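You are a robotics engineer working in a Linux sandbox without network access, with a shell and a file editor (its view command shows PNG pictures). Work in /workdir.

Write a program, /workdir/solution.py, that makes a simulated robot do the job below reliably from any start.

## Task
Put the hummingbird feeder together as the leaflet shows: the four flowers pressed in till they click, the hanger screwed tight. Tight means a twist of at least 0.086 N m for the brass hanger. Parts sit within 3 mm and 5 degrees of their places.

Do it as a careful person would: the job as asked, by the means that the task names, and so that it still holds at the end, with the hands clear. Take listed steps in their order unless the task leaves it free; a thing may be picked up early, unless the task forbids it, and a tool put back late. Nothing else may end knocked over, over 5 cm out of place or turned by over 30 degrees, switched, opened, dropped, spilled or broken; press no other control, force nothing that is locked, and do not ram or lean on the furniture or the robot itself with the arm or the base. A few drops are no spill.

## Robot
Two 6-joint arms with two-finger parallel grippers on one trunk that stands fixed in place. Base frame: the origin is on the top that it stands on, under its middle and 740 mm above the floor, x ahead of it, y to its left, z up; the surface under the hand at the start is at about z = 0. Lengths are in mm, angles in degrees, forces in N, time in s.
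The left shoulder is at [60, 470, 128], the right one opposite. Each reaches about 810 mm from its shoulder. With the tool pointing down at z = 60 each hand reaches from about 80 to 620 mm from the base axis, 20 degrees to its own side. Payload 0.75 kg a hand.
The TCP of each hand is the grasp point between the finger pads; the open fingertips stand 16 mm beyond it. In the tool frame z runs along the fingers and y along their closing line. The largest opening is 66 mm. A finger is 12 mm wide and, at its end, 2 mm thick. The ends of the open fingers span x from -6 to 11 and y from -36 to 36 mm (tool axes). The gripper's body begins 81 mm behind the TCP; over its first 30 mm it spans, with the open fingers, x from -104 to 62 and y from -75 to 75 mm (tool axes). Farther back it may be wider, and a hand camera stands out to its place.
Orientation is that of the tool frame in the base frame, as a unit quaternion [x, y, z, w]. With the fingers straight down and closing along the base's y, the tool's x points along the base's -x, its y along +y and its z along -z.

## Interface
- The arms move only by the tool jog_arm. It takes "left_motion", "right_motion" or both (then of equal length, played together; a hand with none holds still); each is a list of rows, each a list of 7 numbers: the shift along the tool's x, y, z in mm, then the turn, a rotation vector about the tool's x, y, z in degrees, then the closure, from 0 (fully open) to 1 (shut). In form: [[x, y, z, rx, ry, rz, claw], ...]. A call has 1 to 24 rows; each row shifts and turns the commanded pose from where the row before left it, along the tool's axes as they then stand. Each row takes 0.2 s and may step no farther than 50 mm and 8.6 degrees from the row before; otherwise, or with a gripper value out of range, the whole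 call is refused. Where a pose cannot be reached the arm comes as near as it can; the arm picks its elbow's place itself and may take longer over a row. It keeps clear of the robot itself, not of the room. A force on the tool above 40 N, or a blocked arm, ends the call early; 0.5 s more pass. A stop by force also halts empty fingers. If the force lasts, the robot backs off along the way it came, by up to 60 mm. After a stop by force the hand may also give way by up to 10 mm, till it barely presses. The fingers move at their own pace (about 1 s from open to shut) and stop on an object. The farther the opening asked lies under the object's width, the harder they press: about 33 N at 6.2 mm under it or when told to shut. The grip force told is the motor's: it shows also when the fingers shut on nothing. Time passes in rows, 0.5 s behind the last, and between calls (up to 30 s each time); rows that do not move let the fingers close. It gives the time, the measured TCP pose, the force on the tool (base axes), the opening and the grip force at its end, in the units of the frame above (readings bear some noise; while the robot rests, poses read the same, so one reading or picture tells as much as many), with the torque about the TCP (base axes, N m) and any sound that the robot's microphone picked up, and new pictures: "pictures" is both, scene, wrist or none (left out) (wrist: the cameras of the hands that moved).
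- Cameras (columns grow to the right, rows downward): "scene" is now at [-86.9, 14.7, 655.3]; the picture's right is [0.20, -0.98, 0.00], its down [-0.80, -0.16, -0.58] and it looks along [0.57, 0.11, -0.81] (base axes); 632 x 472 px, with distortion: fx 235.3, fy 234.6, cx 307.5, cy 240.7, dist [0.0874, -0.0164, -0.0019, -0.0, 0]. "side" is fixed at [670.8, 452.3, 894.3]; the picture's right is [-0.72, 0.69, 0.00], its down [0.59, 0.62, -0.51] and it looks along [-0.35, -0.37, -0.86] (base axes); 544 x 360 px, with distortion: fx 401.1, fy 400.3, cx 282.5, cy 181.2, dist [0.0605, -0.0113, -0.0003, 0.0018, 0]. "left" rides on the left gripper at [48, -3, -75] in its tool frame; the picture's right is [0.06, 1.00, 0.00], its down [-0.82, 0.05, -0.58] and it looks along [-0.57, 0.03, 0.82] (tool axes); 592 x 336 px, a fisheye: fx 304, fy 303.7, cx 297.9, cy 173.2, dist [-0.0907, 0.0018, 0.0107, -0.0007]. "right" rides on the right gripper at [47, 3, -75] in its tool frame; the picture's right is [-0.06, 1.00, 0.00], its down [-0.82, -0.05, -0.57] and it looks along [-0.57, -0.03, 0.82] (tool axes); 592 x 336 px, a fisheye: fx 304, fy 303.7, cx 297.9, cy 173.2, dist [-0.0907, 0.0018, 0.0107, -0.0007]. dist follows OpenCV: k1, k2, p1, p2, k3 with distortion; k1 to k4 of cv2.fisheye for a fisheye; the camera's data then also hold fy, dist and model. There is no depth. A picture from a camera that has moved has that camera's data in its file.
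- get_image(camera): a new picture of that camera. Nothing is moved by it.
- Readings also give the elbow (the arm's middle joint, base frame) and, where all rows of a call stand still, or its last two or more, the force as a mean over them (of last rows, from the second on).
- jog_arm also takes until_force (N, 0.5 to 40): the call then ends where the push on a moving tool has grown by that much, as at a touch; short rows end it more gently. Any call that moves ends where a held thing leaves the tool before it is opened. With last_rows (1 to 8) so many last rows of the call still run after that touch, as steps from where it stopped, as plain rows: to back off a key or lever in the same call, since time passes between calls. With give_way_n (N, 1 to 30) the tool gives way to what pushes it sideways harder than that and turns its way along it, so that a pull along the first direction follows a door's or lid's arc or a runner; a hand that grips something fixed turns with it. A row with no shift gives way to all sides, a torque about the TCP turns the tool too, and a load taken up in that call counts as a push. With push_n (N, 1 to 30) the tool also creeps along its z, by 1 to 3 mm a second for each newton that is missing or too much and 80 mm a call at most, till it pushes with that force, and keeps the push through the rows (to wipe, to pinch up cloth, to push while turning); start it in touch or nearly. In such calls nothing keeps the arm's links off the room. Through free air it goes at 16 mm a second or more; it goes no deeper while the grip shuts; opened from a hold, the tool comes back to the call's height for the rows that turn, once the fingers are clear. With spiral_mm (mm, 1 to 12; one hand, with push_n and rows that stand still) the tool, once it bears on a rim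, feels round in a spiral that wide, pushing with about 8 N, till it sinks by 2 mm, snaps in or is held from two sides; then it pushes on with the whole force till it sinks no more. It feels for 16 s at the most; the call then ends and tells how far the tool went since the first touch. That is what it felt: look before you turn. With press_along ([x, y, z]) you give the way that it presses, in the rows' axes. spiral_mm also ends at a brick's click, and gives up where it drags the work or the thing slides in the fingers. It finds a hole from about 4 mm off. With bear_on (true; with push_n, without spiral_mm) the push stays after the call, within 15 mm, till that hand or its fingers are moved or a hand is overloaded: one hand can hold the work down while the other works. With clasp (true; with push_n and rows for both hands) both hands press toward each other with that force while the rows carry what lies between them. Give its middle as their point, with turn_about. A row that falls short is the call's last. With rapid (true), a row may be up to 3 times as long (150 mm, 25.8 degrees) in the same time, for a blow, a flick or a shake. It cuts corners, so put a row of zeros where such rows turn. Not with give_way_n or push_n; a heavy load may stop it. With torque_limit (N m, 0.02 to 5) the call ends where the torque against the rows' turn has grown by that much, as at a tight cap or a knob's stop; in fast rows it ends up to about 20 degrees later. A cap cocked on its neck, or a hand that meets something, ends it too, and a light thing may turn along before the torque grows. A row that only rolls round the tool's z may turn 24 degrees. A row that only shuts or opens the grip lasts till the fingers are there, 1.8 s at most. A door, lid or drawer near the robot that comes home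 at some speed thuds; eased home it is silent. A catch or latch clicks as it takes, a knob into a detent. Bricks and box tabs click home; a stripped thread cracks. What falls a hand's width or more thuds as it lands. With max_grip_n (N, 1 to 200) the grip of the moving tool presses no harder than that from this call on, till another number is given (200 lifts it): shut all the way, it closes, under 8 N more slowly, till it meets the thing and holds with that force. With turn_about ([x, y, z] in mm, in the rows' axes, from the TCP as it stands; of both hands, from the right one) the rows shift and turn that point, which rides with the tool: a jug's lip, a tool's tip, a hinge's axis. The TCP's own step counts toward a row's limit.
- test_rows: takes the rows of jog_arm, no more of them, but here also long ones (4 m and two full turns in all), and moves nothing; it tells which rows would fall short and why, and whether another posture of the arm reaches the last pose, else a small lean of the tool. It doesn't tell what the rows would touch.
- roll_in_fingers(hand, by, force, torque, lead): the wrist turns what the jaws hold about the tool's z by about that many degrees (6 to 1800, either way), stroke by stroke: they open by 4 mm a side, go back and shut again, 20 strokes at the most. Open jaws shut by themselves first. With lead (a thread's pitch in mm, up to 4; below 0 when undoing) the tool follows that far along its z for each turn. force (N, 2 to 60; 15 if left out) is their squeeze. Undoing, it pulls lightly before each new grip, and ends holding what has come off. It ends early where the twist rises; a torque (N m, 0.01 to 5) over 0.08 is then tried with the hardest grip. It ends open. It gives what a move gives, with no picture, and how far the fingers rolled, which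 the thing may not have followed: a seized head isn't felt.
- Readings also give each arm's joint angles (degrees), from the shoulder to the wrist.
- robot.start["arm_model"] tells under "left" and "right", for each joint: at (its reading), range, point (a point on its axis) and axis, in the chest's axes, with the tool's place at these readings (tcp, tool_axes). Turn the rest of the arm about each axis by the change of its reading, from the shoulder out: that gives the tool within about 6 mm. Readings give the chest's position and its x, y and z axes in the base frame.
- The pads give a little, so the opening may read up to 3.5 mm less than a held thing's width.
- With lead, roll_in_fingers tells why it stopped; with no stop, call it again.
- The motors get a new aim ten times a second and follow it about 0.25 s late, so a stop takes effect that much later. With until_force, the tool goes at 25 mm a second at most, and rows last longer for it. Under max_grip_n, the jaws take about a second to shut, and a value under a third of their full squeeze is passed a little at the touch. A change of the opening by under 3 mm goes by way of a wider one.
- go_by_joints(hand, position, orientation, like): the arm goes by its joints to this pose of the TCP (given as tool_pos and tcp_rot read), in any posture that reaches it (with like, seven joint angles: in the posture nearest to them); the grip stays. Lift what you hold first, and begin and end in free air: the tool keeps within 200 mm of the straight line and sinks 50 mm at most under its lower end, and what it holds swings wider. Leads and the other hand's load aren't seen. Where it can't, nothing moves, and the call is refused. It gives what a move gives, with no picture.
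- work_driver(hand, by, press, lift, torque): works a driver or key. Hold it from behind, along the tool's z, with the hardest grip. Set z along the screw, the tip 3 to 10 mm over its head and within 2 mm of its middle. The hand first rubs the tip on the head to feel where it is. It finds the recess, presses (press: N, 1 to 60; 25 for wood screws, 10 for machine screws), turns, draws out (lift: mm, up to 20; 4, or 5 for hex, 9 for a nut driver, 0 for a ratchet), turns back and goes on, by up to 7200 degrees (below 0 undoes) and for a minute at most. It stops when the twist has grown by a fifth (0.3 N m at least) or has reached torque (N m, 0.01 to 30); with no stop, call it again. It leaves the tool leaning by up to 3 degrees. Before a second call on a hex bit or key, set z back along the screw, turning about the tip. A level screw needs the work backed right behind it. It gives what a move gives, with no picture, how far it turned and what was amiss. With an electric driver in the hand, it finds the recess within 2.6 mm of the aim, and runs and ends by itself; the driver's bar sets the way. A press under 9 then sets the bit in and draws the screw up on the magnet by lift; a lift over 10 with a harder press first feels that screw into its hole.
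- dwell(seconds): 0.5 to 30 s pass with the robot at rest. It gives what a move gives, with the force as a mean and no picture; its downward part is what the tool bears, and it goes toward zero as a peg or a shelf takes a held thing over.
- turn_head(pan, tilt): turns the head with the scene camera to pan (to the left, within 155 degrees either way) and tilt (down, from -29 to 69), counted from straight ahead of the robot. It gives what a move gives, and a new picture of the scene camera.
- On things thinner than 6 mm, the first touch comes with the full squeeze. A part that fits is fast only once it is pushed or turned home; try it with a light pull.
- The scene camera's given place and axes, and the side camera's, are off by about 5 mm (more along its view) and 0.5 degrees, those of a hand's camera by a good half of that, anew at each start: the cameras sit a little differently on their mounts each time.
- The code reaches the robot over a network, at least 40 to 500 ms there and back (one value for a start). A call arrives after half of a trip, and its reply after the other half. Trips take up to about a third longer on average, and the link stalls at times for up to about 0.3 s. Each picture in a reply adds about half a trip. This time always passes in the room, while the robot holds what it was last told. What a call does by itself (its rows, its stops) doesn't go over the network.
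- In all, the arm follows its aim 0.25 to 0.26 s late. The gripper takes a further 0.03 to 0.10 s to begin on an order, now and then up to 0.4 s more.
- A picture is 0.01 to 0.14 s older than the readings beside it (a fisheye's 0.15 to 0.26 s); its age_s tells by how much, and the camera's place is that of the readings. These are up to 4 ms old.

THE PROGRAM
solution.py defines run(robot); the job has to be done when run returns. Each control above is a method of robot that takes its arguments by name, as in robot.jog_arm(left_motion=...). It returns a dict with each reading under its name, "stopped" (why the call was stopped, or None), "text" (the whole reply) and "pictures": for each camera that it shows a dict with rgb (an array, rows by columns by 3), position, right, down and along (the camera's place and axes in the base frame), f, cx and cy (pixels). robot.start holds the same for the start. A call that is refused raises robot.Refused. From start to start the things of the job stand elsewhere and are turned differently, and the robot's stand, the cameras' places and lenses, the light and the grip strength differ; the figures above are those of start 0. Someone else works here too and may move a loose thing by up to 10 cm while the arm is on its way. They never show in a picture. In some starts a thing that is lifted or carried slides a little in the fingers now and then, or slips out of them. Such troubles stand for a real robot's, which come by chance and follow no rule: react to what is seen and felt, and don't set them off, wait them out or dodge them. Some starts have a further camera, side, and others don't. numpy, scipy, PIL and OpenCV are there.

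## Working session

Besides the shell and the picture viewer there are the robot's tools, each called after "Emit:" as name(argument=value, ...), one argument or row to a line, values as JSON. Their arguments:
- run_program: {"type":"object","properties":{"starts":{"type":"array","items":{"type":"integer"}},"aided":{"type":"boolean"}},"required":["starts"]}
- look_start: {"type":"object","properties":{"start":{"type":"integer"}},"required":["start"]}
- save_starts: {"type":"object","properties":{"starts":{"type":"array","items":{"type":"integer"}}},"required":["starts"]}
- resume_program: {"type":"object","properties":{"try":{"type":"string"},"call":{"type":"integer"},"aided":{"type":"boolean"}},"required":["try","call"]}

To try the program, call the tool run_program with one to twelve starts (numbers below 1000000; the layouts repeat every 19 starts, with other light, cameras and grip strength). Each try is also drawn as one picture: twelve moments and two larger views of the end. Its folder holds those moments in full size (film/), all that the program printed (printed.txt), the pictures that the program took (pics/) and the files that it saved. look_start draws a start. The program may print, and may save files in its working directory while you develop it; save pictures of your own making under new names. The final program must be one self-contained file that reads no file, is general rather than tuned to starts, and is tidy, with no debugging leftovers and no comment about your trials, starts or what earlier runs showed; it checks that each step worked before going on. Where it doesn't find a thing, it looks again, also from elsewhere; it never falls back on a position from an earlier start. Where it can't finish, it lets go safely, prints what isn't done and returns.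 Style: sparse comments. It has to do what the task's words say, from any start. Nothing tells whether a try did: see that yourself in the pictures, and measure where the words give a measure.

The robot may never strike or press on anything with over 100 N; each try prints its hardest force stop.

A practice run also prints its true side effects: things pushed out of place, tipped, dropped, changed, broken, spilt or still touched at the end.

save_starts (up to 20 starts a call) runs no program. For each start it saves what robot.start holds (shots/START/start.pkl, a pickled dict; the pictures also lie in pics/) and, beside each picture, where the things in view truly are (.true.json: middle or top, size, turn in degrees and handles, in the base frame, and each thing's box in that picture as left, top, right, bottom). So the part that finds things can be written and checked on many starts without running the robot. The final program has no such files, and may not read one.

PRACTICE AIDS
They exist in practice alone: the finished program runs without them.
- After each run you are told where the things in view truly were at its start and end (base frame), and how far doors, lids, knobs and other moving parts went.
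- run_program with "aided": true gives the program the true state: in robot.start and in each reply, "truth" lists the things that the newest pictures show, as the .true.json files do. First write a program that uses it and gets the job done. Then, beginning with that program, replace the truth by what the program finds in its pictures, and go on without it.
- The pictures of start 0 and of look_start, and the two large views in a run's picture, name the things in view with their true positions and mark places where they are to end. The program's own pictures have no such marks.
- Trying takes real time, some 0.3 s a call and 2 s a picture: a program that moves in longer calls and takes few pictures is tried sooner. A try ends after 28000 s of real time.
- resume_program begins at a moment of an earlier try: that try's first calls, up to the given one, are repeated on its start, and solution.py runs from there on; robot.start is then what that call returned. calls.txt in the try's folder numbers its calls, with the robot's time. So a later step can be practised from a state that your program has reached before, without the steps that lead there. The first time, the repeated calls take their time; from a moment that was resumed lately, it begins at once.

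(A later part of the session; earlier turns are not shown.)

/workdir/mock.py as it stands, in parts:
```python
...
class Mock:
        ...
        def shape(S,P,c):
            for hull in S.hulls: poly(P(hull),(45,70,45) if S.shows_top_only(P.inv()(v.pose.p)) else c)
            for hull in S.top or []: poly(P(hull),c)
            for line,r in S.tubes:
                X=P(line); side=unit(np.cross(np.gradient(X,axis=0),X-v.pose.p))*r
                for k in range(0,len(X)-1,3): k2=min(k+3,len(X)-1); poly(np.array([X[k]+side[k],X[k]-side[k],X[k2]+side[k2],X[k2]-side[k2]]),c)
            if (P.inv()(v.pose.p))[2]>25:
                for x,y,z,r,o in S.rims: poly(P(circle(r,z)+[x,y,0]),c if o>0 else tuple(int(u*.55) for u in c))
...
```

```bash
cd /workdir; cat src/d_arm.py src/f_plan.py
```

```text
# ---------------------------------------------------------------- arms

# By joint, in degrees: how far friction lets it trail its aim, how far it sags at full stretch, how far it may misread.
BAND = np.array([0.25, 0.14, 0.19, 0.05, 0.05, 0.23])
SAG = np.array([0.0, 1.55, 0.7, 0.3, 0.27, 0.0])
BIAS_SPREAD = np.array([1.2, 0.8, 0.8, 3.0, 2.0, 2.5])
STIFFNESS = np.array([43, 265, 227, 10.4, 37, 10.4]) * 1e3 * np.radians(1) ** 2
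OPENING = 66.0
SIGHT = unit([-0.42, 0, 0.89])

# One finger in the tool frame, with y counted from its pad: the corners of its tip, then those of its root.
FINGER = np.array([[-1.2, 0, 16], [8.7, 0, 16], [8.7, 1.83, 16], [-1.2, 1.83, 16],
                   [-28.85, 7.7, -60], [17, 7.7, -40], [19.75, 26.65, -40], [-28.85, 26.65, -60]])
KNUCKLE = lathe((10.6, 4), (10.6, 29), n=24)[:, [0, 2, 1]] + [14, 0, -46]


def hand_turn(yaw, lean=0.0):
    """Fingers down with the camera facing the way of yaw; lean swings the tips that way too."""
    return turn(UP, yaw) @ turn(EY, 180 - lean)


def both_fingers(points, width):
    return [(points + width / 2 * EY) * [1, side, 1] for side in (1, -1)]


def fingers(width):
    return Shape('dark', both_fingers(FINGER, width) + both_fingers(KNUCKLE, width))


def balls(points, radius):
    points = np.reshape(points, (-1, 3))
    return np.c_[points, np.full(len(points), radius)]


def hand_balls(*widths):
    """Balls (x, y, z, radius) that outline the hand at these openings."""
    edges = FINGER[:4] + np.reshape([0, 0.08, 0.17, 0.3, 0.5, 0.75, 1], (-1, 1, 1)) * (FINGER[4:] - FINGER[:4])
    body = [balls(lattice(np.linspace(-104, 62, 8), np.linspace(-75, 75, 7), -81), 10), balls([48, 0, -75], 27),
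            balls(lattice(np.linspace(-104, 62, 4), np.linspace(-75, 75, 4), -125), 14), balls([0, 0, -190], 55)]
    return np.vstack(body + [balls(both_fingers(edges, width), 0) for width in widths]
                     + [balls(both_fingers(KNUCKLE.mean(axis=0), width), 16) for width in widths])


class Chain:
    """Nominal kinematics of one arm, with all joints at zero when it points straight up."""

    def __init__(self, model, chest):
        points = np.array(model['point']) + chest
        self.shoulder = points[1]
        upper, fore = points[3] - points[1], points[5] - points[3]
        self.bend = angle(upper, UP) * np.sign(upper[:2] @ (upper + fore)[:2]) - model['at'][1]
        self.upper, self.fore, self.hand = norm(upper), norm(fore), norm(np.array(model['tcp']) + chest - points[5])
        self.low, self.high = np.delete(model['range'], 2, axis=0).T
        self.low[2] = self.bend + 3

    def frames(self, q):
        q = np.moveaxis(q, -1, 0)
        R1 = turn(UP, q[0])
        R3 = R1 @ turn(EY, q[1] + q[2])
        R5 = R3 @ turn(UP, q[3]) @ turn(EY, q[4])
        elbow = self.shoulder + self.upper * (R1 @ turn(EY, q[1] + self.bend))[..., 2]
        wrist = elbow + self.fore * R3[..., 2]
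        axes = [UP, R1[..., 1], R1[..., 1], R3[..., 2], R5[..., 1], R5[..., 2]]
        points = [self.shoulder, self.shoulder, elbow, wrist, wrist, wrist]
        return Pose(wrist + self.hand * R5[..., 2], R5 @ turn(UP, q[5])), axes, points

    def pose(self, q):
        return self.frames(q)[0]

    def jacobian(self, q, point):
        _, axes, points = self.frames(q)
        return np.radians(np.c_[np.cross(axes, point - np.array(points)), axes].T)

    def sag(self, q):
        pose, axes, points = self.frames(q)
        links = (points[1], points[2], 0.8, 2), (points[2], points[3], 0.9, 4), (points[3], pose.p, 0.9, 6)
        load = sum(mass * np.cross(axes, (root + end) / 2 - np.array(points))[:, 2] * (np.arange(6) < joints)
                   for root, end, mass, joints in links)
        return SAG * load / [1, 1160, 495, 90, 90, 1]

    def band(self, q):
        return BAND + 0.5 * abs(self.sag(q))

    def joints(self, pose, roll_near=0.0):
        """Joint angles for the pose; out of reach, those that point the stretched arm at it."""
        wrist = pose.p - self.hand * pose.axis - self.shoulder
        a, b, d = self.upper, self.fore, norm(wrist)
        swivel = heading(wrist)
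        lift = angle(wrist, UP) - arccos((a * a + d * d - b * b) / (2 * a * d)) - self.bend
        elbow = arccos((d * d - a * a - b * b) / (2 * a * b)) + self.bend
        W = transpose(turn(UP, swivel) @ turn(EY, lift + elbow)) @ pose.R
        roll = roll_near + wrap(180 - heading(W[..., 2, :]) - roll_near)
        return np.stack([swivel, lift, elbow, heading(W[..., 2]), angle(W[..., 2], UP), roll], axis=-1)

    def allows(self, q, margin=0):
        return ((q > self.low + margin) & (q < self.high - margin)).all(axis=-1)

    def strain(self, pose):
        """A cost that grows toward the arm's limits and is infinite beyond."""
        q = self.joints(pose)
        cost = ((q[..., 3] / 60) ** 2 + (q[..., 5] / 100) ** 2 + (excess(45, q[..., 4]) / 12) ** 2
                + (excess(self.bend + 45, q[..., 2]) / 10) ** 2)
        return np.where(self.allows(q, np.array([20, 4, 21, 55, 7, 15])) & (q[..., 4] > 15), cost, np.inf)

    def within_reach(self, pose):
        wrist = pose.p - self.hand * pose.axis - self.shoulder
        reach = np.sqrt(excess((self.upper + self.fore - 6) ** 2, wrist[..., 2] ** 2))
        return pose.shifted(-unit(wrist * LEVEL) * excess(norm(wrist * LEVEL), reach)[..., None])


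class Arm:
    """One arm. q is what its joints read, aim what they were told, and bias how far they truly lie from q."""

    def __init__(self, robot, side, both):
        self.robot, self.side, self.both = robot, side, both
        self.chain = Chain(robot.start['arm_model'][side], np.array(robot.start['chest position']))
        self.home = Pose(self.chain.shoulder + [240, 0, 100], hand_turn(0))
        self.bias, self.trim, self.play = np.zeros((3, 6))
        self.opening, self.heard = OPENING, ''
        self.held = self.grip = self.in_hand = None
        self.read(robot.start)
        self.aim, self.in_step = self.q + self.chain.sag(self.q), False
        self.told_mount = self.mount = self.chain.pose(self.q).inv() * View(robot.start['pictures'][side]).pose

    def read(self, reply):
        tool = Pose(reply[self.side + '_tool_pos'], Rotation.from_quat(reply[self.side + '_tcp_rot']).as_matrix())
        self.q = self.chain.joints(tool)
        self.width = reply[self.side + '_grip_width']
        self.twist = -tool.axis @ reply[self.side + '_torque']

    def take(self, reply):
        self.heard += str(reply.get('heard') or '')
        for arm in self.both:
            arm.read(reply)

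    @property
    def pose(self):
        return self.chain.pose(self.q + self.bias)

    @property
    def holding(self):
        return self.opening == 0 and self.width > max(2, self.grip.width - 12)

    def balls(self):
        """The outline of the hand and what it holds, in the tool frame."""
        load = [balls(self.in_hand(lathe(*self.held.kind.outline, n=16)), 0)] if self.held else []
        return np.vstack([hand_balls(max(self.width, self.opening))] + load)

    def rows_to(self, aim):
        rolls = np.array_equal(aim[:5], self.aim[:5])
        for n in range(1, 200):
            poses = self.chain.pose(np.linspace(self.aim, aim, n + 1))
            steps = poses[:-1].inv() * poses[1:]
            turns = np.degrees(log(steps.R))
            if norm(steps.p).max() < 42 and norm(turns).max() < (20 if rolls else 8):
                return np.c_[steps.p, turns].round(4).tolist()

    def send(self, aims, wait=2):
        """Runs the command through these joint angles, then lets some rows pass."""
        rows = []
        for aim in aims:
            rows += self.rows_to(aim)
            self.play, self.aim = self.within_band(self.play + aim - self.aim, aim), aim
        rows = [row + [1 - self.opening / OPENING] for row in rows + [[0] * 6] * wait]
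        for first in range(0, len(rows), 24):
            reply = self.robot.jog_arm(**{self.side + '_motion': rows[first:first + 24]})
            self.take(reply)
            if reply['stopped'] or 'out of reach' in reply['text']:
                self.aim = self.q + self.chain.sag(self.q) * ('now the measured one' not in reply['text'])
                self.in_step = False
                raise Setback(f"the {self.side} arm stopped: {reply['stopped'] or 'out of reach'}")

    def within_band(self, play, q):
        return np.clip(play, -self.chain.band(q), self.chain.band(q))

    def resting_aim(self, q):
        return q + self.trim + self.chain.sag(q)

    def follow(self, path, wait=2, learn=True):
        """Leads the joints along the path, ahead of their friction and sag."""
        aims, play, last = [], self.play, self.q
        for q in path - self.bias:
            moved = abs(q - last) > 0.04
            play, last = np.where(moved, self.chain.band(q) * np.sign(q - last), play), np.where(moved, q, last)
            aims.append(self.resting_aim(q) + play)
        self.send(aims, wait)
        if learn:
            self.trim = self.trim + 0.5 * np.clip(path[-1] - self.bias - self.q, -0.8, 0.8)

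    def line(self, pose, step=10, wait=2, learn=True):
        error = self.pose.error_to(pose)
        n = int(max(norm(error[:3]) / step, np.degrees(norm(error[3:])) / 5)) + 1
        path = self.chain.joints(self.pose.moved(np.linspace(0, error, n + 1)[1:]), self.q[5])
        if not self.chain.allows(path - self.bias).all() or abs(path[-1, 3] - self.q[3]) > 120:
            raise Setback(f'the {self.side} arm cannot reach')
        self.follow(path, wait, learn)

    def settle(self, pose, within):
        for _ in range(3):
            error = self.pose.error_to(pose)
            if norm(error[:3]) > within or np.degrees(norm(error[3:])) > 2:
                self.line(pose)

    def turn_joints(self, change, rows=1):
        """Turns only these joints, so that the others stay stuck where they are."""
        slack = (self.chain.band(self.aim) * np.sign(change) - self.play) * (change != 0)
        self.send(np.linspace(self.aim + slack, self.aim + slack + change, rows + 1)[1:])

    def nudge(self, point, shift):
        """Shifts a point that rides with the hand sideways by the two light wrist joints, which stick least."""
        goal, local = point + shift, self.pose.inv()(point)
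        for _ in range(3):
            point = self.pose(local)
            if norm((goal - point)[:2]) < 0.3:
                break
            J = self.chain.jacobian(self.q + self.bias, point)[:2, 3:5]
            self.turn_joints(np.r_[0, 0, 0, np.linalg.solve(J.T @ J + 0.1 * np.eye(2), J.T @ (goal - point)[:2]), 0])

    def dip_per_degree(self, point):
        return self.chain.jacobian(self.q + self.bias, point)[:3, 1]

    def dip(self, point, depth):
        self.turn_joints(np.r_[0, -depth / self.dip_per_degree(point)[2], 0, 0, 0, 0], rows=4)

    def pushing_aim(self, q, force):
        """The aim that makes the hand at q press straight down with that force."""
        return self.resting_aim(q) - force * self.chain.jacobian(q, self.chain.pose(q).p)[2] / STIFFNESS

    def press(self, force):
        self.send(np.linspace(self.aim, self.pushing_aim(self.q, force), 4)[1:], wait=1)

    def open(self, width):
        self.opening = width
        self.send([], wait=1)

    def go_home_by_joints(self):
        """Also makes the command known again after a stop."""
        aim = self.chain.joints(self.home)
        self.take(self.robot.go_by_joints(hand=self.side, position=self.home.p.tolist(),
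                                          orientation=Rotation.from_matrix(self.home.R).as_quat().tolist(),
                                          like=np.insert(aim, 2, 0).tolist()))
        self.aim, self.trim, self.in_step = aim, np.zeros(6), True
        self.play = self.within_band(aim - self.resting_aim(self.q), aim)

    def look(self):
        view = View(self.robot.get_image(camera=self.side)['pictures'][self.side])
        view.q, view.pose = self.q, self.pose * self.mount
        return view.without([(fingers(self.width), self.pose)])

    def find_fingers(self):
        """Sets the camera's place on the hand by where it sees the open fingers."""
        view = View(self.robot.get_image(camera=self.side)['pictures'][self.side])
        view.pose = self.told_mount
        view.hidden[:] = 255
        view.hidden[:215, 90:-90] = view.hidden[:300, 200:-200] = 0
        found = fit(view, fingers(self.width), Pose(), reach=24, slack=3, tilt=0.3, spin=0.3)
        if found.good():
            self.mount = found.pose.inv() * self.told_mount


class Calibration:
    """Learns both arms' joint biases from their views of big parts that stand on the table."""

    def __init__(self, arms):
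        self.arms, self.places, self.sights = arms, [], []
        for arm in arms:
            arm.bias = np.zeros(6)

    def add(self, thing, sights):
        """Takes (arm, view, fit) triples of one moment; False if they contradict the earlier ones and are left out."""
        seen, kept = sights[0][2].pose, len(self.sights)
        if thing.place is None or norm((seen.p - thing.pose.p)[:2]) > 25:
            thing.place = len(self.places)
            self.places.append(np.array([*seen.p[:2], seen.yaw]))
        middle = Pose(thing.shape.middle)
        for arm, view, found in sights:
            weight = np.linalg.inv(found.spread(view) + np.diag(np.square([0.5] * 3 + [0.003] * 3)))
            in_hand = arm.mount * view.pose.inv() * found.pose * middle
            self.sights.append((arm, view.q, in_hand, middle, weight, thing.place))
        agreed = self.solve() < 250
        if not agreed:
            del self.sights[kept:]
            self.solve()
        for arm, view, _ in sights:
            view.pose = arm.chain.pose(view.q + arm.bias) * arm.mount
        return agreed

    def pose(self, place):
        return upright([*self.places[place][:2], 0], self.places[place][2])

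    def solve(self):
        """Gives the worst view's squared misfit."""
        n = 12 + 3 * len(self.places)
        for _ in range(5):
            H, g, worst = np.diag(np.r_[np.tile(BIAS_SPREAD, 2) ** -2.0, np.full(n - 12, 1e-6)]), np.zeros(n), 0
            g[:12] = -H[:12, :12] @ np.concatenate([arm.bias for arm in self.arms])
            for arm, q, in_hand, middle, weight, place in self.sights:
                seen = arm.chain.pose(q + arm.bias) * in_hand
                error = seen.error_to(self.pose(place) * middle)
                J = np.zeros((6, n))
                first = 6 * self.arms.index(arm)
                J[:, first:first + 6] = arm.chain.jacobian(q + arm.bias, seen.p)
                J[[0, 1, 5], 12 + 3 * place + np.arange(3)] = -1, -1, -np.radians(1)
                misfit = error @ weight @ error
                weighted = J.T @ weight / np.sqrt(1 + misfit / 20)
                H, g, worst = H + weighted @ J, g + weighted @ error, max(worst, misfit)
            step = np.linalg.solve(H, g)
            for k, arm in enumerate(self.arms):
                arm.bias = arm.bias + step[6 * k:6 * k + 6]
            self.places = [place + move for place, move in zip(self.places, step[12:].reshape(-1, 3))]
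        return worst


# ---------------------------------------------------------------- planning

REGRASP = 16


def hand_on(grip, pose, R):
    """The hand, turned by R, that has the part at this pose in that grip."""
    return Pose(pose(grip.height * UP) - R @ np.array(grip.pinch, float), R)


def stance(pose):
    return 0 if pose.tilt < 10 else 180 if pose.tilt > 170 else pose.tilt


class Planner:
    """Chooses the arm, the hold and, where no hold suits both ends, a place on the table to regrasp at."""

    def __init__(self, room):
        self.room = room
        self.daring = 0
        self.random = np.random.default_rng(0)

    def opening(self, grip):
        return grip.opening - (grip.opening - grip.width) * self.daring / 35

    def ways(self, thing, pose, placing=False, back=60):
        """By arm and hold: the cost of the easiest hand that has the thing at this pose, and that hand."""
        kind, tilt = thing.kind, stance(pose)
        if tilt % 180:
            yaws, tilts = heading(pose.axis) + np.array([180, 0]), np.array([tilt, -tilt])
        else:
            yaws, tilts = pose.yaw + np.arange(0, 360, 15), np.full(24, tilt)
        leans = wrap(np.array([[lean] for _, lean in kind.holds]) + tilts)
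        R = hand_turn(yaws, leans)
        hands = Pose([hand_on(grip, pose, turns).p for (grip, _), turns in zip(kind.holds, R)], R)
        chains = [arm.chain for arm in self.room.arms]
        costs = np.array([(chain.strain(hands) + chain.strain(hands.backed(back))) / 2 for chain in chains])
        costs += np.where(abs(leans) < 60, (leans / 14) ** 2, np.inf) + self.daring * self.random.random(costs.shape)
        for grip in kind.grips:
            rows = np.array([[other is grip] for other, _ in kind.holds])
            if grip.yaw is not None and not placing and (grip is RING or not tilt):
                costs[:, rows & (abs(wrap(yaws - heading(pose.R[:, 1]) + 90 - grip.yaw, 180)) > 14)] = np.inf
            rows = rows & np.isfinite(costs).any(axis=0)
            if rows.any():
                gaps = self.room.gaps(hands[rows], hand_balls(self.opening(grip), grip.width), thing)
                costs[:, rows] += np.where((gaps[:, 0] > -1.5) & (gaps[:, 1:].min(axis=1) > -self.daring / 3),
                                           12 * np.exp(-excess(gaps[:, 1:]) / 5).sum(axis=1) + grip.cost, np.inf)
        return costs.min(axis=2), hands[np.arange(len(leans)), costs.argmin(axis=2)]

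    def can_take(self, thing):
        return np.isfinite(self.ways(thing, thing.pose)[0].min())

    def free_spots(self, thing):
        """A few well spread places with room for the thing and a leaning hand."""
        spots = lattice(range(190, 480, 20), range(-340, 341, 20), 0)
        gaps = self.room.gaps(Pose(spots), balls(-100 * UP, thing.kind.radius), thing)[:, 1:].min(axis=1)
        score = np.where(gaps > 25, np.minimum(gaps, 110) - 0.1 * norm(spots - thing.pose.p), -np.inf)
        for _ in range(5):
            if np.isfinite(score.max()):
                spot = spots[np.argmax(score)]
                score[norm(spots - spot) < 130] = -np.inf
                yield spot

    def stages(self, thing):
        """Poses to let go of it in, each with the costs of putting it there and of taking it up again."""
        kind = thing.kind
        for spot in self.free_spots(thing):
            for tilt in (tilt for tilt in kind.tilts if tilt < 180):
                for yaw in range(0, 360, 30) if tilt else [0]:
                    again = self.ways(thing, kind.resting(spot, tilt, yaw), placing=True)[0]
                    # A part that rests on its side also settles there when let go a little beyond level.
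                    for release in (tilt, 100) if 0 < tilt < 90 else [tilt]:
                        pose = kind.resting(spot, release, yaw)
                        yield (pose, *self.ways(thing, pose, placing=True), again + 20 * (kind is FLOWER and not tilt))

    def plan(self, thing, seats, start, regrasp=False):
        """Given the costs at the start: the arm, the hold, the next pose, its hand, and whether that is a seat."""
        kind = thing.kind
        too_steep = np.where([abs(lean) > kind.max_lean for _, lean in kind.holds], np.inf, 0)
        targets = []
        for seat in seats:
            costs, hands = self.ways(thing, seat, placing=True, back=kind.mouth - kind.seat + 35)
            targets.append((seat, costs + too_steep, hands))
        onward = np.array([costs for _, costs, _ in targets])
        if regrasp or (start + onward).min() > REGRASP:
            stages = list(self.stages(thing))
            targets += [stage[:3] for stage in stages]
            direct = onward
            put, take = (np.reshape([stage[k] for stage in stages], (-1, *start.shape)) for k in (1, 3))
            for _ in range(3):
                rest = REGRASP + (take + onward.min(axis=0)).min(axis=(1, 2), initial=np.inf)
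                onward = np.concatenate([direct, put + rest[:, None, None]])
            onward[:len(seats)] += 1000 * regrasp
        total = start + onward
        if np.isinf(total.min()):
            raise Setback(f'no way to handle the {kind.name}')
        target, arm, hold = np.unravel_index(np.argmin(total), total.shape)
        return arm, hold, targets[target][0], targets[target][2][arm, hold], target < len(seats)

    def basin_spot(self, basin):
        """The free place for the basin that both arms reach best, and how far it and the present one fall short."""
        spots = np.vstack([lattice(range(140, 480, 10), range(-250, 251, 10), 0), basin.pose.p * LEVEL])
        gaps = self.room.gaps(Pose(spots), balls(-200 * UP, BASIN.radius), basin)[:, 1:].min(axis=1)
        left, right = (norm((spots - arm.chain.shoulder) * LEVEL) for arm in self.room.arms)
        lack = excess(right, 505) + 0.7 * excess(left, 525) + 2 * excess(215, norm(spots)) + 100 * (gaps < -5)
        best = np.argmin(np.where(gaps > 12, lack + 0.3 * excess(35, gaps) + 0.05 * (left + right), np.inf))
        return spots[best], lack[best], lack[-1]
```

```bash
cd /workdir; cat src/b_vision.py src/c_parts.py; cat t39.py
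```

```text
# ---------------------------------------------------------------- pictures

# Linear colour measures; the least of them falls off where a part of that colour ends.
CHANNELS = {'red': [(1, -1, 0)], 'green': [(-0.5, 1, -0.5)], 'yellow': [(-0.3, 1, -0.85), (0.45, 0, -0.45)],
            'wood': [(1, 0, -1)], 'dark': [(-0.2, -0.3, -0.5)]}
FIXED = 0.02


def disc(size):
    return cv2.getStructuringElement(cv2.MORPH_ELLIPSE, (size, size))


def large_patches(mask, area):
    _, labels, stats, _ = cv2.connectedComponentsWithStats(np.uint8(mask))
    large = stats[:, cv2.CC_STAT_AREA] > area
    large[0] = False
    return np.uint8(large[labels])


class View:
    """A picture with its camera's pose, and a mask of the pixels that tell nothing."""

    def __init__(self, picture):
        self.rgb = picture['rgb'].astype(np.float32)
        self.f = np.array([picture['f'], picture.get('fy', picture['f'])])
        self.centre = np.array([picture['cx'], picture['cy']])
        self.dist = np.r_[picture.get('dist', []), np.zeros(5)][:5]
        self.fisheye = picture.get('model') == 'fisheye'
        axes = np.array([picture['right'], picture['down'], picture['along']]).T
        self.pose = Pose(picture['position'], exp(log(axes)))
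        self.light = float(np.percentile(self.rgb.max(axis=2), 80))
        top, low = self.rgb.max(axis=2), self.rgb.min(axis=2)
        dark = np.uint8((top < 0.42 * self.light) & (top - low < 0.06 * self.light + 0.12 * top))
        self.robot = large_patches(cv2.morphologyEx(dark, cv2.MORPH_OPEN, disc(3)), 1500) * np.uint8(255)
        self.hidden = np.zeros_like(self.robot)
        self.cache = {}

    def project(self, points):
        return self.pixels(self.pose.inv()(points))

    def pixels(self, rays):
        x, y, z = np.moveaxis(rays, -1, 0)
        k = self.dist
        if self.fisheye:
            r = np.hypot(x, y) + 1e-12
            t = np.minimum(np.arctan2(r, z), 1.6)
            s = t * np.polyval([k[3], k[2], k[1], k[0], 1], t * t) / r
            return np.stack([x * s, y * s], -1) * self.f + self.centre
        z = np.maximum(z, 1e-3)
        x, y = x / z, y / z
        r2 = np.minimum(x * x + y * y, 3)
        s = np.polyval([k[4], k[1], k[0], 1], r2)
        return np.stack([x * s + 2 * k[2] * x * y + k[3] * (r2 + 2 * x * x),
                         y * s + 2 * k[3] * x * y + k[2] * (r2 + 2 * y * y)], -1) * self.f + self.centre

    def channel(self, colour):
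        if colour not in self.cache:
            self.cache[colour] = np.min([self.rgb @ np.float32(mix) for mix in CHANNELS[colour]], axis=0) / self.light
        return self.cache[colour]

    def mask(self, colour):
        """255 where the picture has that colour; brass counts as yellow."""
        if (colour, 'mask') not in self.cache:
            r, g, b = np.moveaxis(np.log(cv2.GaussianBlur(self.rgb, (0, 0), 0.6) + 0.05 * self.light), -1, 0)
            if colour == 'red':
                thin = cv2.morphologyEx(r - g, cv2.MORPH_TOPHAT, disc(7))
                found = (r - g > 0.25 + 2 * np.maximum(g - b, (b - g) / 2)) | (thin > 0.13) & (r > g) & (g - b < 0.04)
            elif colour == 'green':
                found = (g - r > 0.15) & (g - b > 0.1)
            elif colour == 'yellow':
                found = (g - b > 0.2) & (g - b > 1.6 * (r - g) + 0.15) & (r - g > -0.12)
            else:
                found = (r - b > 0.2) & (r - g > 0.05) & (g - b > 0.05)
            self.cache[colour, 'mask'] = np.uint8(found) * np.uint8(255)
        return self.cache[colour, 'mask']

    def distances(self, colour):
        """Each pixel's distance from the nearest border of that colour."""
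        if (colour, 'distance') not in self.cache:
            border = cv2.morphologyEx(self.mask(colour), cv2.MORPH_GRADIENT, np.ones((2, 2)))
            self.cache[colour, 'distance'] = cv2.distanceTransform(~border, cv2.DIST_L2, 3)
        return self.cache[colour, 'distance']

    @staticmethod
    def sample(image, uv, outside=0):
        uv = np.float32(uv).reshape(len(uv), -1, 2)
        values = cv2.remap(image, uv, None, cv2.INTER_LINEAR, borderMode=cv2.BORDER_CONSTANT, borderValue=outside)
        return values[:, 0] if uv.shape[1] == 1 else values

    def shows(self, uv):
        return self.sample(self.hidden, uv, outside=255) == 0

    def silhouette(self, shape, pose, margin=0):
        mask = np.zeros_like(self.hidden)
        for hull in shape.solids:
            corners = cv2.convexHull(np.int32(np.clip(self.project(pose(hull)), -3000, 3000) * 8))
            cv2.fillConvexPoly(mask, corners, 255, shift=3)
        for line, radius in shape.tubes:
            line = pose(line)
            width = 2 * radius * self.f[0] / norm(line - self.pose.p).mean()
            corners = np.int32(np.clip(self.project(line), -3000, 3000) * 8)
            cv2.polylines(mask, [corners], False, 255, int(np.clip(width, 1, 99)), shift=3)
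        return cv2.dilate(mask, disc(2 * margin + 1))

    def overlap(self, shape, pose):
        """How well the model's silhouette and the patch of its colour cover each other, from 0 to 1."""
        model = self.silhouette(shape, pose) & ~self.hidden & ~self.robot
        patch = self.mask(shape.colour) & self.silhouette(shape, pose, 8) & ~self.hidden
        return np.count_nonzero(model & patch) / (np.count_nonzero(model | patch) + 1)

    def without(self, things, margin=2):
        """The same view with these (shape, pose) pairs masked out."""
        view = copy.copy(self)
        for shape, pose in things:
            view.hidden = view.hidden | self.silhouette(shape, pose, margin)
        return view

    def without_robot(self):
        view = copy.copy(self)
        view.hidden = self.hidden | cv2.dilate(self.robot, disc(5))
        return view


class Shape:
    """A part's model: convex pieces and tubes give its outline, rims are round edges within it.

    A drum (radius, height) hides the tubes behind it; an inset is a piece of another colour.
    Of a polished part only the top keeps its colour when seen from above."""

    def __init__(self, colour, hulls=(), tubes=(), rims=(), drum=None, inset=None, top=None):
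        self.colour, self.hulls, self.tubes, self.rims = colour, list(hulls), list(tubes), list(rims)
        self.drum, self.inset, self.top = drum, inset, top
        self.solids = self.hulls + (inset.hulls if inset else [])
        if drum:
            self.solids.append(lathe((drum[0], 0), drum))
        self.points = np.vstack(self.solids + [line for line, _ in self.tubes])
        self.middle = (self.points.min(axis=0) + self.points.max(axis=0)) / 2
        self.radius = norm(self.points[:, :2]).max()

    def behind_drum(self, points, eye):
        radius, height = self.drum or (0, 0)
        sight = eye - points
        top = np.clip((height - points[:, 2]) / np.maximum(sight[:, 2], 1e-6), 0, 1)
        nearest = np.clip(-(points * sight)[:, :2].sum(axis=1) / norm(sight[:, :2]) ** 2, 0, top)
        return norm((points + nearest[:, None] * sight)[:, :2]) < radius

    def shows_top_only(self, eye):
        return self.top and angle(eye - self.top[0][0] * UP, UP) < 28

    def edges(self, eye, step):
        """Edge points seen from the eye, about step radians apart, and their outward normals."""
        look = swing(UP, self.middle - eye)
        found, fences = [], []
        for hull in self.top if self.shows_top_only(eye) else self.hulls:
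            local = (hull - eye) @ look
            corners = hull[cv2.convexHull(np.float32(1e3 * local[:, :2] / local[:, 2:]), returnPoints=False)[:, 0]]
            after = np.roll(corners, -1, axis=0)
            normals = np.cross(unit(after - eye), unit(corners - eye))
            ends = np.cumsum(norm(normals))
            at = np.arange(step / 2, ends[-1], step)
            k = np.searchsorted(ends, at)
            back = ((ends[k] - at) / norm(normals)[k])[:, None]
            fences.append(unit(normals))
            found.append((after[k] + back * (corners[k] - after[k]), fences[-1][k]))
        for line, radius in self.tubes:
            sights = unit(line - eye)
            side = unit(np.cross(np.gradient(line, axis=0), sights))
            walked = np.cumsum(norm(np.gradient(sights, axis=0))) // step
            spaced = (np.diff(walked, prepend=-1) > 0) & ~self.behind_drum(line, eye)
            found += [((line + radius * s)[spaced], s[spaced]) for s in (side, -side)]
        points, normals = (np.vstack(x) for x in zip(*found))
        beside = unit(unit(points - eye) + np.reshape([0.15, 1], (2, 1, 1)) * step * normals)
        free = np.ones(len(points), bool)
        for fence in fences:
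            free &= (beside @ fence.T).max(axis=2).min(axis=0) > 0
        for line, radius in self.tubes:
            free &= (beside @ unit(line - eye).T < np.cos(radius / norm(line - eye))).all(axis=(0, 2))
        found = [(points[free], normals[free])]
        for x, y, z, radius, outward in self.rims:
            if eye[2] - z > 0.3 * norm(eye - [x, y, z]):
                radial = circle(1, n=max(10, int(2 * np.pi * radius / norm(eye - [x, y, z]) / step)))
                ring = [x, y, z] + radius * radial
                found.append((ring, outward * unit(np.cross(np.cross(UP, radial), eye - ring))))
        return tuple(np.vstack(x) for x in zip(*found))


def match_edges(view, shape, pose, reach):
    """Visible model edge points, their normals, and how many pixels off the picture has them (nan if nowhere)."""
    camera = pose.inv() * view.pose
    f = view.f[0]
    points, normals = shape.edges(camera.p, 3 / f)
    offsets = np.arange(-reach - 2.5, reach + 2.6, 0.5)
    if not len(points):
        return points, normals, np.zeros(0)
    uv = view.pixels((unit(points - camera.p)[:, None] + normals[:, None] * offsets[:, None] / f) @ camera.R)
    blind = ~view.shows(uv)
    seen = ~blind[:, len(offsets) // 2 - 3:len(offsets) // 2 + 4].any(axis=1)
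    profile = view.sample(view.channel(shape.colour), uv)
    drop = np.zeros_like(profile)
    drop[:, 2:-2] = profile[:, :-4] - profile[:, 4:]
    usable = ~ndimage.maximum_filter1d(blind, 7, axis=1) & (abs(offsets) <= reach)
    if shape.colour != 'dark':
        seen &= view.sample(view.robot, uv[:, len(offsets) // 2 - 3]) < 128
        coloured = view.sample(view.mask(shape.colour), uv) > 60
        usable &= np.roll(ndimage.maximum_filter1d(coloured, 7, axis=1), 2, axis=1)
    usable &= drop >= ndimage.maximum_filter1d(drop, 3, axis=1)
    best = np.argmax(drop * usable / (1 + (offsets / reach) ** 2), axis=1)
    rows = np.arange(len(best))
    near = np.clip(best[:, None] + np.arange(-3, 4), 0, len(offsets) - 1)
    weight = np.maximum(drop[rows[:, None], near] - 0.5 * drop[rows, best][:, None], 0) + 1e-9
    off = (weight * offsets[near]).sum(axis=1) / weight.sum(axis=1)
    off[~usable[rows, best] | (drop[rows, best] < 0.03)] = np.nan
    return points[seen], normals[seen], off[seen]


class Fit:
    """A fitted pose, with the number and the share of the model's edge points that the pictures bear out."""

    def __init__(self, shape, pose, share=0.0, count=0, info=None):
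        self.shape, self.pose, self.share, self.count, self.info = shape, pose, share, count, info

    def good(self, share=0.55, count=20):
        return self.share >= share and self.count >= count

    def merit(self):
        return self.share * self.count

    def spread(self, view):
        """Its covariance about the part's middle; edges seen a little off tell most on distance and tilt."""
        sight = self.pose(self.shape.middle) - view.pose.p
        pixel = norm(sight) / view.f[0]
        doubt = (0.2 + 8 * (1 - self.share) ** 2 + bool(self.shape.top)) * pixel / self.shape.radius
        floor = np.diag(np.square([0.2 * pixel] * 3 + [2 * doubt] * 3))
        floor[:3, :3] += np.outer(sight, sight) * doubt ** 2
        return np.linalg.inv(self.info + np.diag([1e-4] * 3 + [1] * 3)) + floor


def fit(view, shape, guess, reach=10, slack=15, tilt=6, spin=30, yaw=0):
    """Moves the model from the guess onto the view's edges.

    Reach is in pixels and slack in mm; tilt, spin (about its axis) and yaw (about the vertical) are in degrees."""
    slack = np.ones(3) * slack
    if guess.tilt < 45 and shape.shows_top_only(guess.inv()(view.pose.p)):
        slack[2] = tilt = FIXED
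    freedoms = np.radians(np.vstack([tilt * np.eye(3), spin * guess.axis, yaw * UP]))
    prior = np.zeros((6, 6))
    prior[:3, :3] = np.diag(1 / np.square(slack))
    prior[3:, 3:] = np.linalg.inv(freedoms.T @ freedoms)
    centre, back = Pose(shape.middle), Pose(-shape.middle)
    pose = start = guess * centre
    for span in [r for r in (24, 24, 16, 10, 10, 6, 4) if r <= reach] + [3, 2, 2]:
        rows = []
        for piece in filter(None, (shape, shape.inset)):
            points, normals, off = match_edges(view, piece, pose * back, span)
            arms, normals = (points - shape.middle) @ pose.R.T, normals @ pose.R.T
            scale = view.f[0] / norm(arms + pose.p - view.pose.p)
            rows.append(np.c_[np.c_[normals, np.cross(arms, normals)] * scale[:, None], off])
        rows = np.vstack(rows)
        matched = rows[np.isfinite(rows[:, 6])]
        if len(matched) < 8:
            return Fit(shape, guess)
        J, off = matched[:, :6], matched[:, 6]
        move, noise = np.zeros(6), max(0.5, span / 4)
        for scale in (2, 1, 0.7, 0.5):
            weight = 1 / (1 + ((off - J @ move) / (scale * span / 2.5)) ** 2) ** 2 / noise ** 2
            info = J.T @ (J * weight[:, None])
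            move = np.linalg.solve(info + prior, J.T @ (weight * off) + prior @ pose.error_to(start))
        pose = pose.moved(move)
    count = int((abs(off - J @ move) < 1).sum())
    return Fit(shape, pose * back, count / len(rows), count, info)


def search(view, shape, guesses, radius, keep=3, **options):
    """The best fit from the likeliest of these guesses, each tried at level shifts up to that radius."""
    ranked = []
    for guess in guesses:
        eye = guess.inv()(view.pose.p)
        scale = norm(eye - shape.middle) / view.f[0]
        points = guess(shape.edges(eye, 3 / view.f[0])[0])
        points = points[::len(points) // 70 + 1]
        pitch = max(2.5 * scale, radius / 14)
        ticks = np.arange(-int(radius / pitch), int(radius / pitch) + 1) * pitch
        shifts = lattice(ticks, ticks, 0)
        shifts = shifts[norm(shifts) <= radius]
        uv = view.project(points + shifts[:, None])
        cost = np.minimum(view.sample(view.distances(shape.colour), uv) / (2 * pitch / scale), 1)
        cost = np.where(view.shows(uv), cost, 0.6).mean(axis=1) + 0.05 * norm(shifts) / (radius + 1)
        ranked.append((cost.min(), guess.shifted(shifts[np.argmin(cost)]), pitch / scale))
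    ranked.sort(key=lambda entry: entry[0])
    fits = [fit(view, shape, guess, reach=max(6, 2.5 * pitch), **options) for _, guess, pitch in ranked[:keep]]
    return max(fits, key=Fit.merit)


# ---------------------------------------------------------------- parts

@dataclass(eq=False)
class Grip:
    """A way to pinch a part on its axis, with the closing line square to that axis."""
    height: float       # on the part's axis
    pinch: tuple        # where that point lies in the tool frame
    width: float
    opening: float
    leans: tuple        # least and greatest angle between the tool and the part's axis
    cost: float = 0
    yaw: float = None   # of the hand against the part, where the part is not round there


@dataclass(eq=False)
class Kind:
    name: str
    shape: Shape
    outline: list       # (radius, height) of discs that wrap it
    footprint: tuple    # radii between which it shows its colour from above
    marks: tuple        # heights at which it shows most of that colour
    period: float       # it looks the same when turned by this
    grips: list
    tilts: tuple = (0,)
    count: int = 1
    mouth: float = 0    # its height above the table where it first meets the feeder
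    seat: float = 0     # and where it ends
    max_lean: float = 40

    def __post_init__(self):
        self.radius = max(radius for radius, _ in self.outline)
        self.holds = [(grip, lean) for grip in self.grips for lean in range(grip.leans[0], grip.leans[1] + 1, 5)]

    def resting(self, point, tilt, yaw, spin=90):
        """Its pose with its middle over that point of a surface."""
        R = turn(UP, yaw) @ turn(EY, tilt) @ turn(UP, spin)
        return Pose(point - R @ self.shape.middle * LEVEL - min((self.shape.points @ R[2]).min(), 0) * UP, R)


@dataclass(eq=False)
class Thing:
    kind: Kind
    pose: Pose
    place: int = None   # its number in the calibration

    def __post_init__(self):
        self.shape = self.kind.shape


PLATE_TOP, BOARD_TOP = 12.5, 16.0
BOARD_HALF = np.array([105.0, 65.0])
PORTS = circle(47.9, 0, 4)
PERCH = circle(91.9, 13, 300)
SPOKE = rod([76, 0, 13], [88, 0, 13], 8)
PETAL = np.vstack([Pose([7.54, 0, 23.3], turn(EY, -5.3))(lathe((1, -0.67), (1, 0.67), n=32) * [7.22, 7.35, 1]),
                   circle(10.2, 18.2, 20)[[-2, -1, 0, 1, 2]], [[0, 0, 18.2], [0, 0, 22.25]]])
BOARD = Shape('wood', [lattice([-1, 1], [-1, 1], [0, 1]) * [*BOARD_HALF, BOARD_TOP]])

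BASIN = Kind('basin',
             Shape('red', drum=(75, 32), inset=Shape('yellow', [lathe((2.55, 49), (2.55, 77.8), n=16)]),
                   tubes=[(PERCH, 2.4)] + [(SPOKE @ turn(UP, 60 * k), 3.03) for k in range(6)]),
             outline=[(70, 0), (95, 15), (75, 31), (5, 78)], footprint=(86, 98), marks=(12,), period=60,
             grips=[Grip(63, (3, 0, 8), 5.5, 30, (-15, 30))])
COVER = Kind('cover',
             Shape('red', [lathe((73.4, 0), (74.8, 10.6), (72.4, PLATE_TOP), n=120), lathe((16.7, 11), (16.7, 28.7))],
                   rims=[(0, 0, 28.7, 3.65, -1)] + [(x, y, PLATE_TOP, 5.5, -1) for x, y, _ in PORTS]),
             outline=[(75, 0), (75, PLATE_TOP), (17, 28)], footprint=(0, 70), marks=(12,), period=90,
             grips=[Grip(22, (3, 0, 9), 33, 56, (-15, 15))], mouth=68, seat=19.6)
FLOWER = Kind('flower',
              Shape('yellow', [lathe((2.6, 0), (4.44, 2.36), (4.73, 9.1), n=24), lathe((10.1, 9.1), (10.05, 19), n=32)]
                    + [PETAL @ turn(UP, 72 * k) for k in range(5)], rims=[(0, 0, 20.4, 2.7, -1)]),
              outline=[(5, 0), (10, 9), (15, 19), (15, 24)], footprint=(0, 11), marks=(16,), period=72,
              grips=[Grip(21.5, (3, 0, 8), 27, 46, (-90, 90)), Grip(21.5, (3.5, 0, 12.5), 27, 46, (-10, 10), cost=8),
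                     Grip(12.5, (3.5, 0, 12.5), 20, 36, (105, 255))],
              tilts=(0, 74, 180), count=4, mouth=32, seat=23)
CUP = Kind('ant guard cup',
           Shape('green', [lathe((20, 0), (23.8, 22))],
                 rims=[(0, 0, 22, 20.5, -1), (0, 0, 22, 7.5, 1), (0, 0, 22, 3.45, -1)]),
           outline=[(21, 0), (24, 22)], footprint=(0, 20), marks=(14,), period=20,
           grips=[Grip(15, (3, 0, 9), 45, 66, (-180, 175))], tilts=(0, 80, 180), mouth=77.5, seat=48.3)
RING = Grip(66, (0, 0, -4), 4.7, 36, (-30, 30), yaw=0)
HANGER = Kind('hanger',
              Shape('yellow', [lathe((9.1, 0), (9.1, 20.9), (2.14, 25.2), n=32)],
                    [(circle(14.9, 0, 120)[:, [0, 2, 1]] + 66.1 * UP, 2.43),
                     (rod([0, 0, 25.2], [0, 0, 51.2], 32), 2.14)],
                    top=[lathe((9.4, 20.9), (2.14, 25.2), n=32)]),
              outline=[(9, 0), (9, 25), (5, 42), (17, 66), (12, 83)], footprint=(0, 8), marks=(12, 66), period=180,
              grips=[RING, Grip(35, (3.5, 0, 12), 4.3, 30, (-135, -45), yaw=90),
                     Grip(34, (3.5, 0, 12), 4.3, 30, (55, 135), yaw=90)],
              tilts=(0, 96), mouth=77.5, seat=70.3, max_lean=0)
FINGERTIPS = Grip(23, (3.7, 0, 16), 0, 10, (0, 0))
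STEPS = (COVER, FLOWER, CUP, HANGER)
COVER_ON_BASIN = Shape('red', COVER.shape.hulls, [(PERCH - COVER.seat * UP, 2.4)], COVER.shape.rims, (75, PLATE_TOP),
                       Shape('yellow', [BASIN.shape.inset.points - COVER.seat * UP]))


def turned_right(view, kind, found):
    """The fit of the basin or the cover, turned onto its spokes or ports if they show clearly somewhere else."""
    if kind is BASIN:
        spokes = np.vstack([circle(r, 14, 6) for r in (79, 82, 85, 87)])
        red, other = np.vstack([spokes, spokes]), np.vstack([spokes @ turn(UP, 5), spokes @ turn(UP, -5)])
    elif kind is COVER:
        red, other = ((PORTS[:, None] + circle(r, PLATE_TOP, 12)).reshape(-1, 3) for r in (7.5, 3.5))
    else:
        return found
    spins = np.arange(-kind.period / 2, kind.period / 2, 1.5)
    red, other = (view.project((found.pose * Pose(R=turn(UP, spins)))(points)) for points in (red, other))
    step = np.clip(view.sample(view.channel('red'), red) - view.sample(view.channel('red'), other), -0.1, 0.1)
    clarity = (step * view.shows(red) * view.shows(other)).sum(axis=1)
    if clarity.max() < 0.5 + 1.3 * clarity[abs(spins) < 2].max():
        return found
    return fit(view, found.shape, found.pose * upright([0, 0, 0], spins[np.argmax(clarity)]), reach=6, spin=3)


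def locate(view, thing, radius, shift=0, **options):
    """The thing's fit near where it was; if that is poor, the best one within that radius."""
    guess = thing.pose.shifted(shift)
    found = fit(view, thing.shape, guess, **options)
    if found.good(0.8):
        return found
    spins = range(0, 180, 15) if thing.kind is HANGER and guess.tilt < 20 else [0]
    guesses = [guess * upright([0, 0, 0], spin) for spin in spins]
    return max(found, search(view, thing.shape, guesses, radius, **options), key=Fit.merit)


def guesses_toward(view, kind, point, tilt, support, any_spin):
    """Poses of that tilt in which the part, at about that height, would show its colour toward the point."""
    eye, spins = view.pose.p, np.arange(0, kind.period, 22.5)
    if tilt % 180:
        turns = zip(*combinations(np.arange(0, 360, 22.5), spins[::2] if kind is FLOWER or any_spin else 90))
    else:
        turns = ((0, spin) for spin in spins)
    return [pose.shifted(eye + (point - eye) * (mark[2] - eye[2]) / (point[2] - eye[2]) - mark)
            for pose in (kind.resting(support * UP, tilt, yaw, spin) for yaw, spin in turns)
            for mark in pose(np.outer(kind.marks, UP))]


def recognise(view, kinds, point, room, fallen):
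    """The (kind, fit) that best explains the colour seen toward that point, if any does.

    What has fallen may lean on other things in any way."""
    best, best_score = None, 0.25
    for kind in kinds:
        big = kind.radius > 50
        trials = [(tilt, support, False) for tilt in kind.tilts for support in room.supports(point, 45)]
        if fallen and kind is not BASIN and room.touches(Pose(point), balls(-10 * UP, kind.radius + 40)):
            trials += [(tilt, 15, True) for tilt in range(0, 50 if big else 181, 20)]
        for tilt, support, leaning in trials:
            guesses = guesses_toward(view, kind, point, tilt, support, leaning)
            found = search(view, kind.shape, guesses, 30 if big else 12, keep=10 if tilt % 180 else 3, yaw=12,
                           tilt=12 if leaning else 8 if big else 2, slack=(15, 15, 15 if big or leaning else 2))
            score = found.share * (1 if kind is BASIN else view.overlap(kind.shape, found.pose)) - 0.1 * leaning
            if leaning:
                lowest = found.pose(kind.shape.points)[:, 2].min()
                rests = room.touches(found.pose, balls(kind.shape.points, 12)) and lowest > -8
            else:
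                rests = support in room.supports(found.pose(kind.shape.middle), 3)
            if found.good(0.6, 30) and score > best_score and rests:
                best, best_score = (kind, turned_right(view, kind, found)), score
    return best
from dev import *
from PIL import Image
def load(f):
    p=json.load(open(f[:-3]+'json')); p['rgb']=np.array(Image.open(f).convert('RGB')); return View(p)
d='runs/018_start3011/pics/'; ims=[]
room=Room([]); basin=Thing(BASIN,upright([346,-23,0],162)); cover=Thing(COVER,upright([345,-24,19.6],133)); cover.shape=COVER_ON_BASIN
fl=[Thing(FLOWER,upright([x,y,23],a)) for x,y,a in((313,11,100),(310,-57,-101),(378,-59,-122))]; room.feeder=[basin,cover]+fl
for f in sys.argv[1:]:
    v=load(glob.glob(d+f+'*.png')[0]); im=np.uint8(v.rgb[...,::-1]); im=cv2.resize(im,None,fx=2,fy=2,interpolation=cv2.INTER_CUBIC)
    c=locate(v,cover,40,slack=15,tilt=5,spin=10); old=cover.pose; room.place(cover,c.pose)
    c=locate(room.isolate(v,cover),cover,10,slack=6,tilt=3,spin=10); room.place(cover,c.pose); print(f,'cover %.2f/%d'%(c.share,c.count),c.pose.p,c.pose.tilt.round(1))
    for t in [cover]+fl:
        r=c if t is cover else search(room.isolate(v,t),t.shape,[t.pose*upright([0,0,0],a) for a in range(0,72,12)],6,slack=6,tilt=10,spin=10)
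        if t is not cover: print('    flower %.2f/%d'%(r.share,r.count),(c.pose.inv()*r.pose).p,(c.pose.inv()*r.pose).tilt.round(1),round(r.pose.yaw%72))
        X,D,off=match_edges(v,t.shape,r.pose,2)
        for p,o in zip(v.project(r.pose(X)),off): cv2.circle(im,tuple(np.int32((p*2+.5)*16)),18,(0,255,0) if abs(o)<1 else (255,0,255),-1,cv2.LINE_AA,4)
    room.place(cover,old); ims.append(cv2.resize(im,None,fx=.7,fy=.7,interpolation=cv2.INTER_AREA))
cv2.imwrite('v/s.png',np.vstack([np.hstack(ims[i:i+2]) for i in range(0,len(ims),2)]))
```

```bash
cd /workdir; ls runs/018_start3008 runs/018_start3008/pics | head -30; ls runs/018_start3008/pics | wc -l; cat runs/018_start3008/printed.txt | head -40
```

```text
runs/018_start3008:
calls.txt
film
film.png
pics
printed.txt
solution.py

runs/018_start3008/pics:
000_left.json
000_left.png
000_right.json
000_right.png
000_scene.json
000_scene.png
000_side.json
000_side.png
006_left.json
006_left.png
007_right.json
007_right.png
008_scene.json
008_scene.png
010_right.json
010_right.png
014_left.json
014_left.png
015_right.json
015_right.png
019_left.json
498
Fitted the cover, 0.4 mm from its place.
Fitted the flower, 0.6 mm from its place.
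Setback: the flower is not where it was
Fitted the flower, 0.6 mm from its place.
Fitted the flower, 0.6 mm from its place.
Setback: no flower is to be seen
Setback: no flower is to be seen
Setback: no flower is to be seen
Fitted the flower, 0.9 mm from its place.
Fitted the ant guard cup, 0.4 mm from its place.
Fitted the hanger, 0.3 mm from its place.
The feeder is put together.
```

```bash
cd /workdir; cat > t40.py <<'E'
import sys,glob,cv2,numpy as np
d=sys.argv[1]; ims=[]
for f in sys.argv[2:]:
    p=glob.glob(d+'/pics/'+f+'*.png')[0]; im=cv2.imread(p); im=cv2.resize(im,(592,int(im.shape[0]*592/im.shape[1])))
    c=np.zeros((442,592,3),np.uint8); c[:im.shape[0]]=im[:442]; cv2.putText(c,p.split('/')[-1],(5,20),0,.6,(0,0,255),2); ims.append(c)
while len(ims)%3: ims.append(ims[0]*0)
cv2.imwrite('v/s.png',np.vstack([np.hstack(ims[i:i+3]) for i in range(0,len(ims),3)]))
E
python t40.py runs/018_start3008 273_scene 275 277 279 331 387 443 441_scene 008_scene
```

```text
(no output)
```

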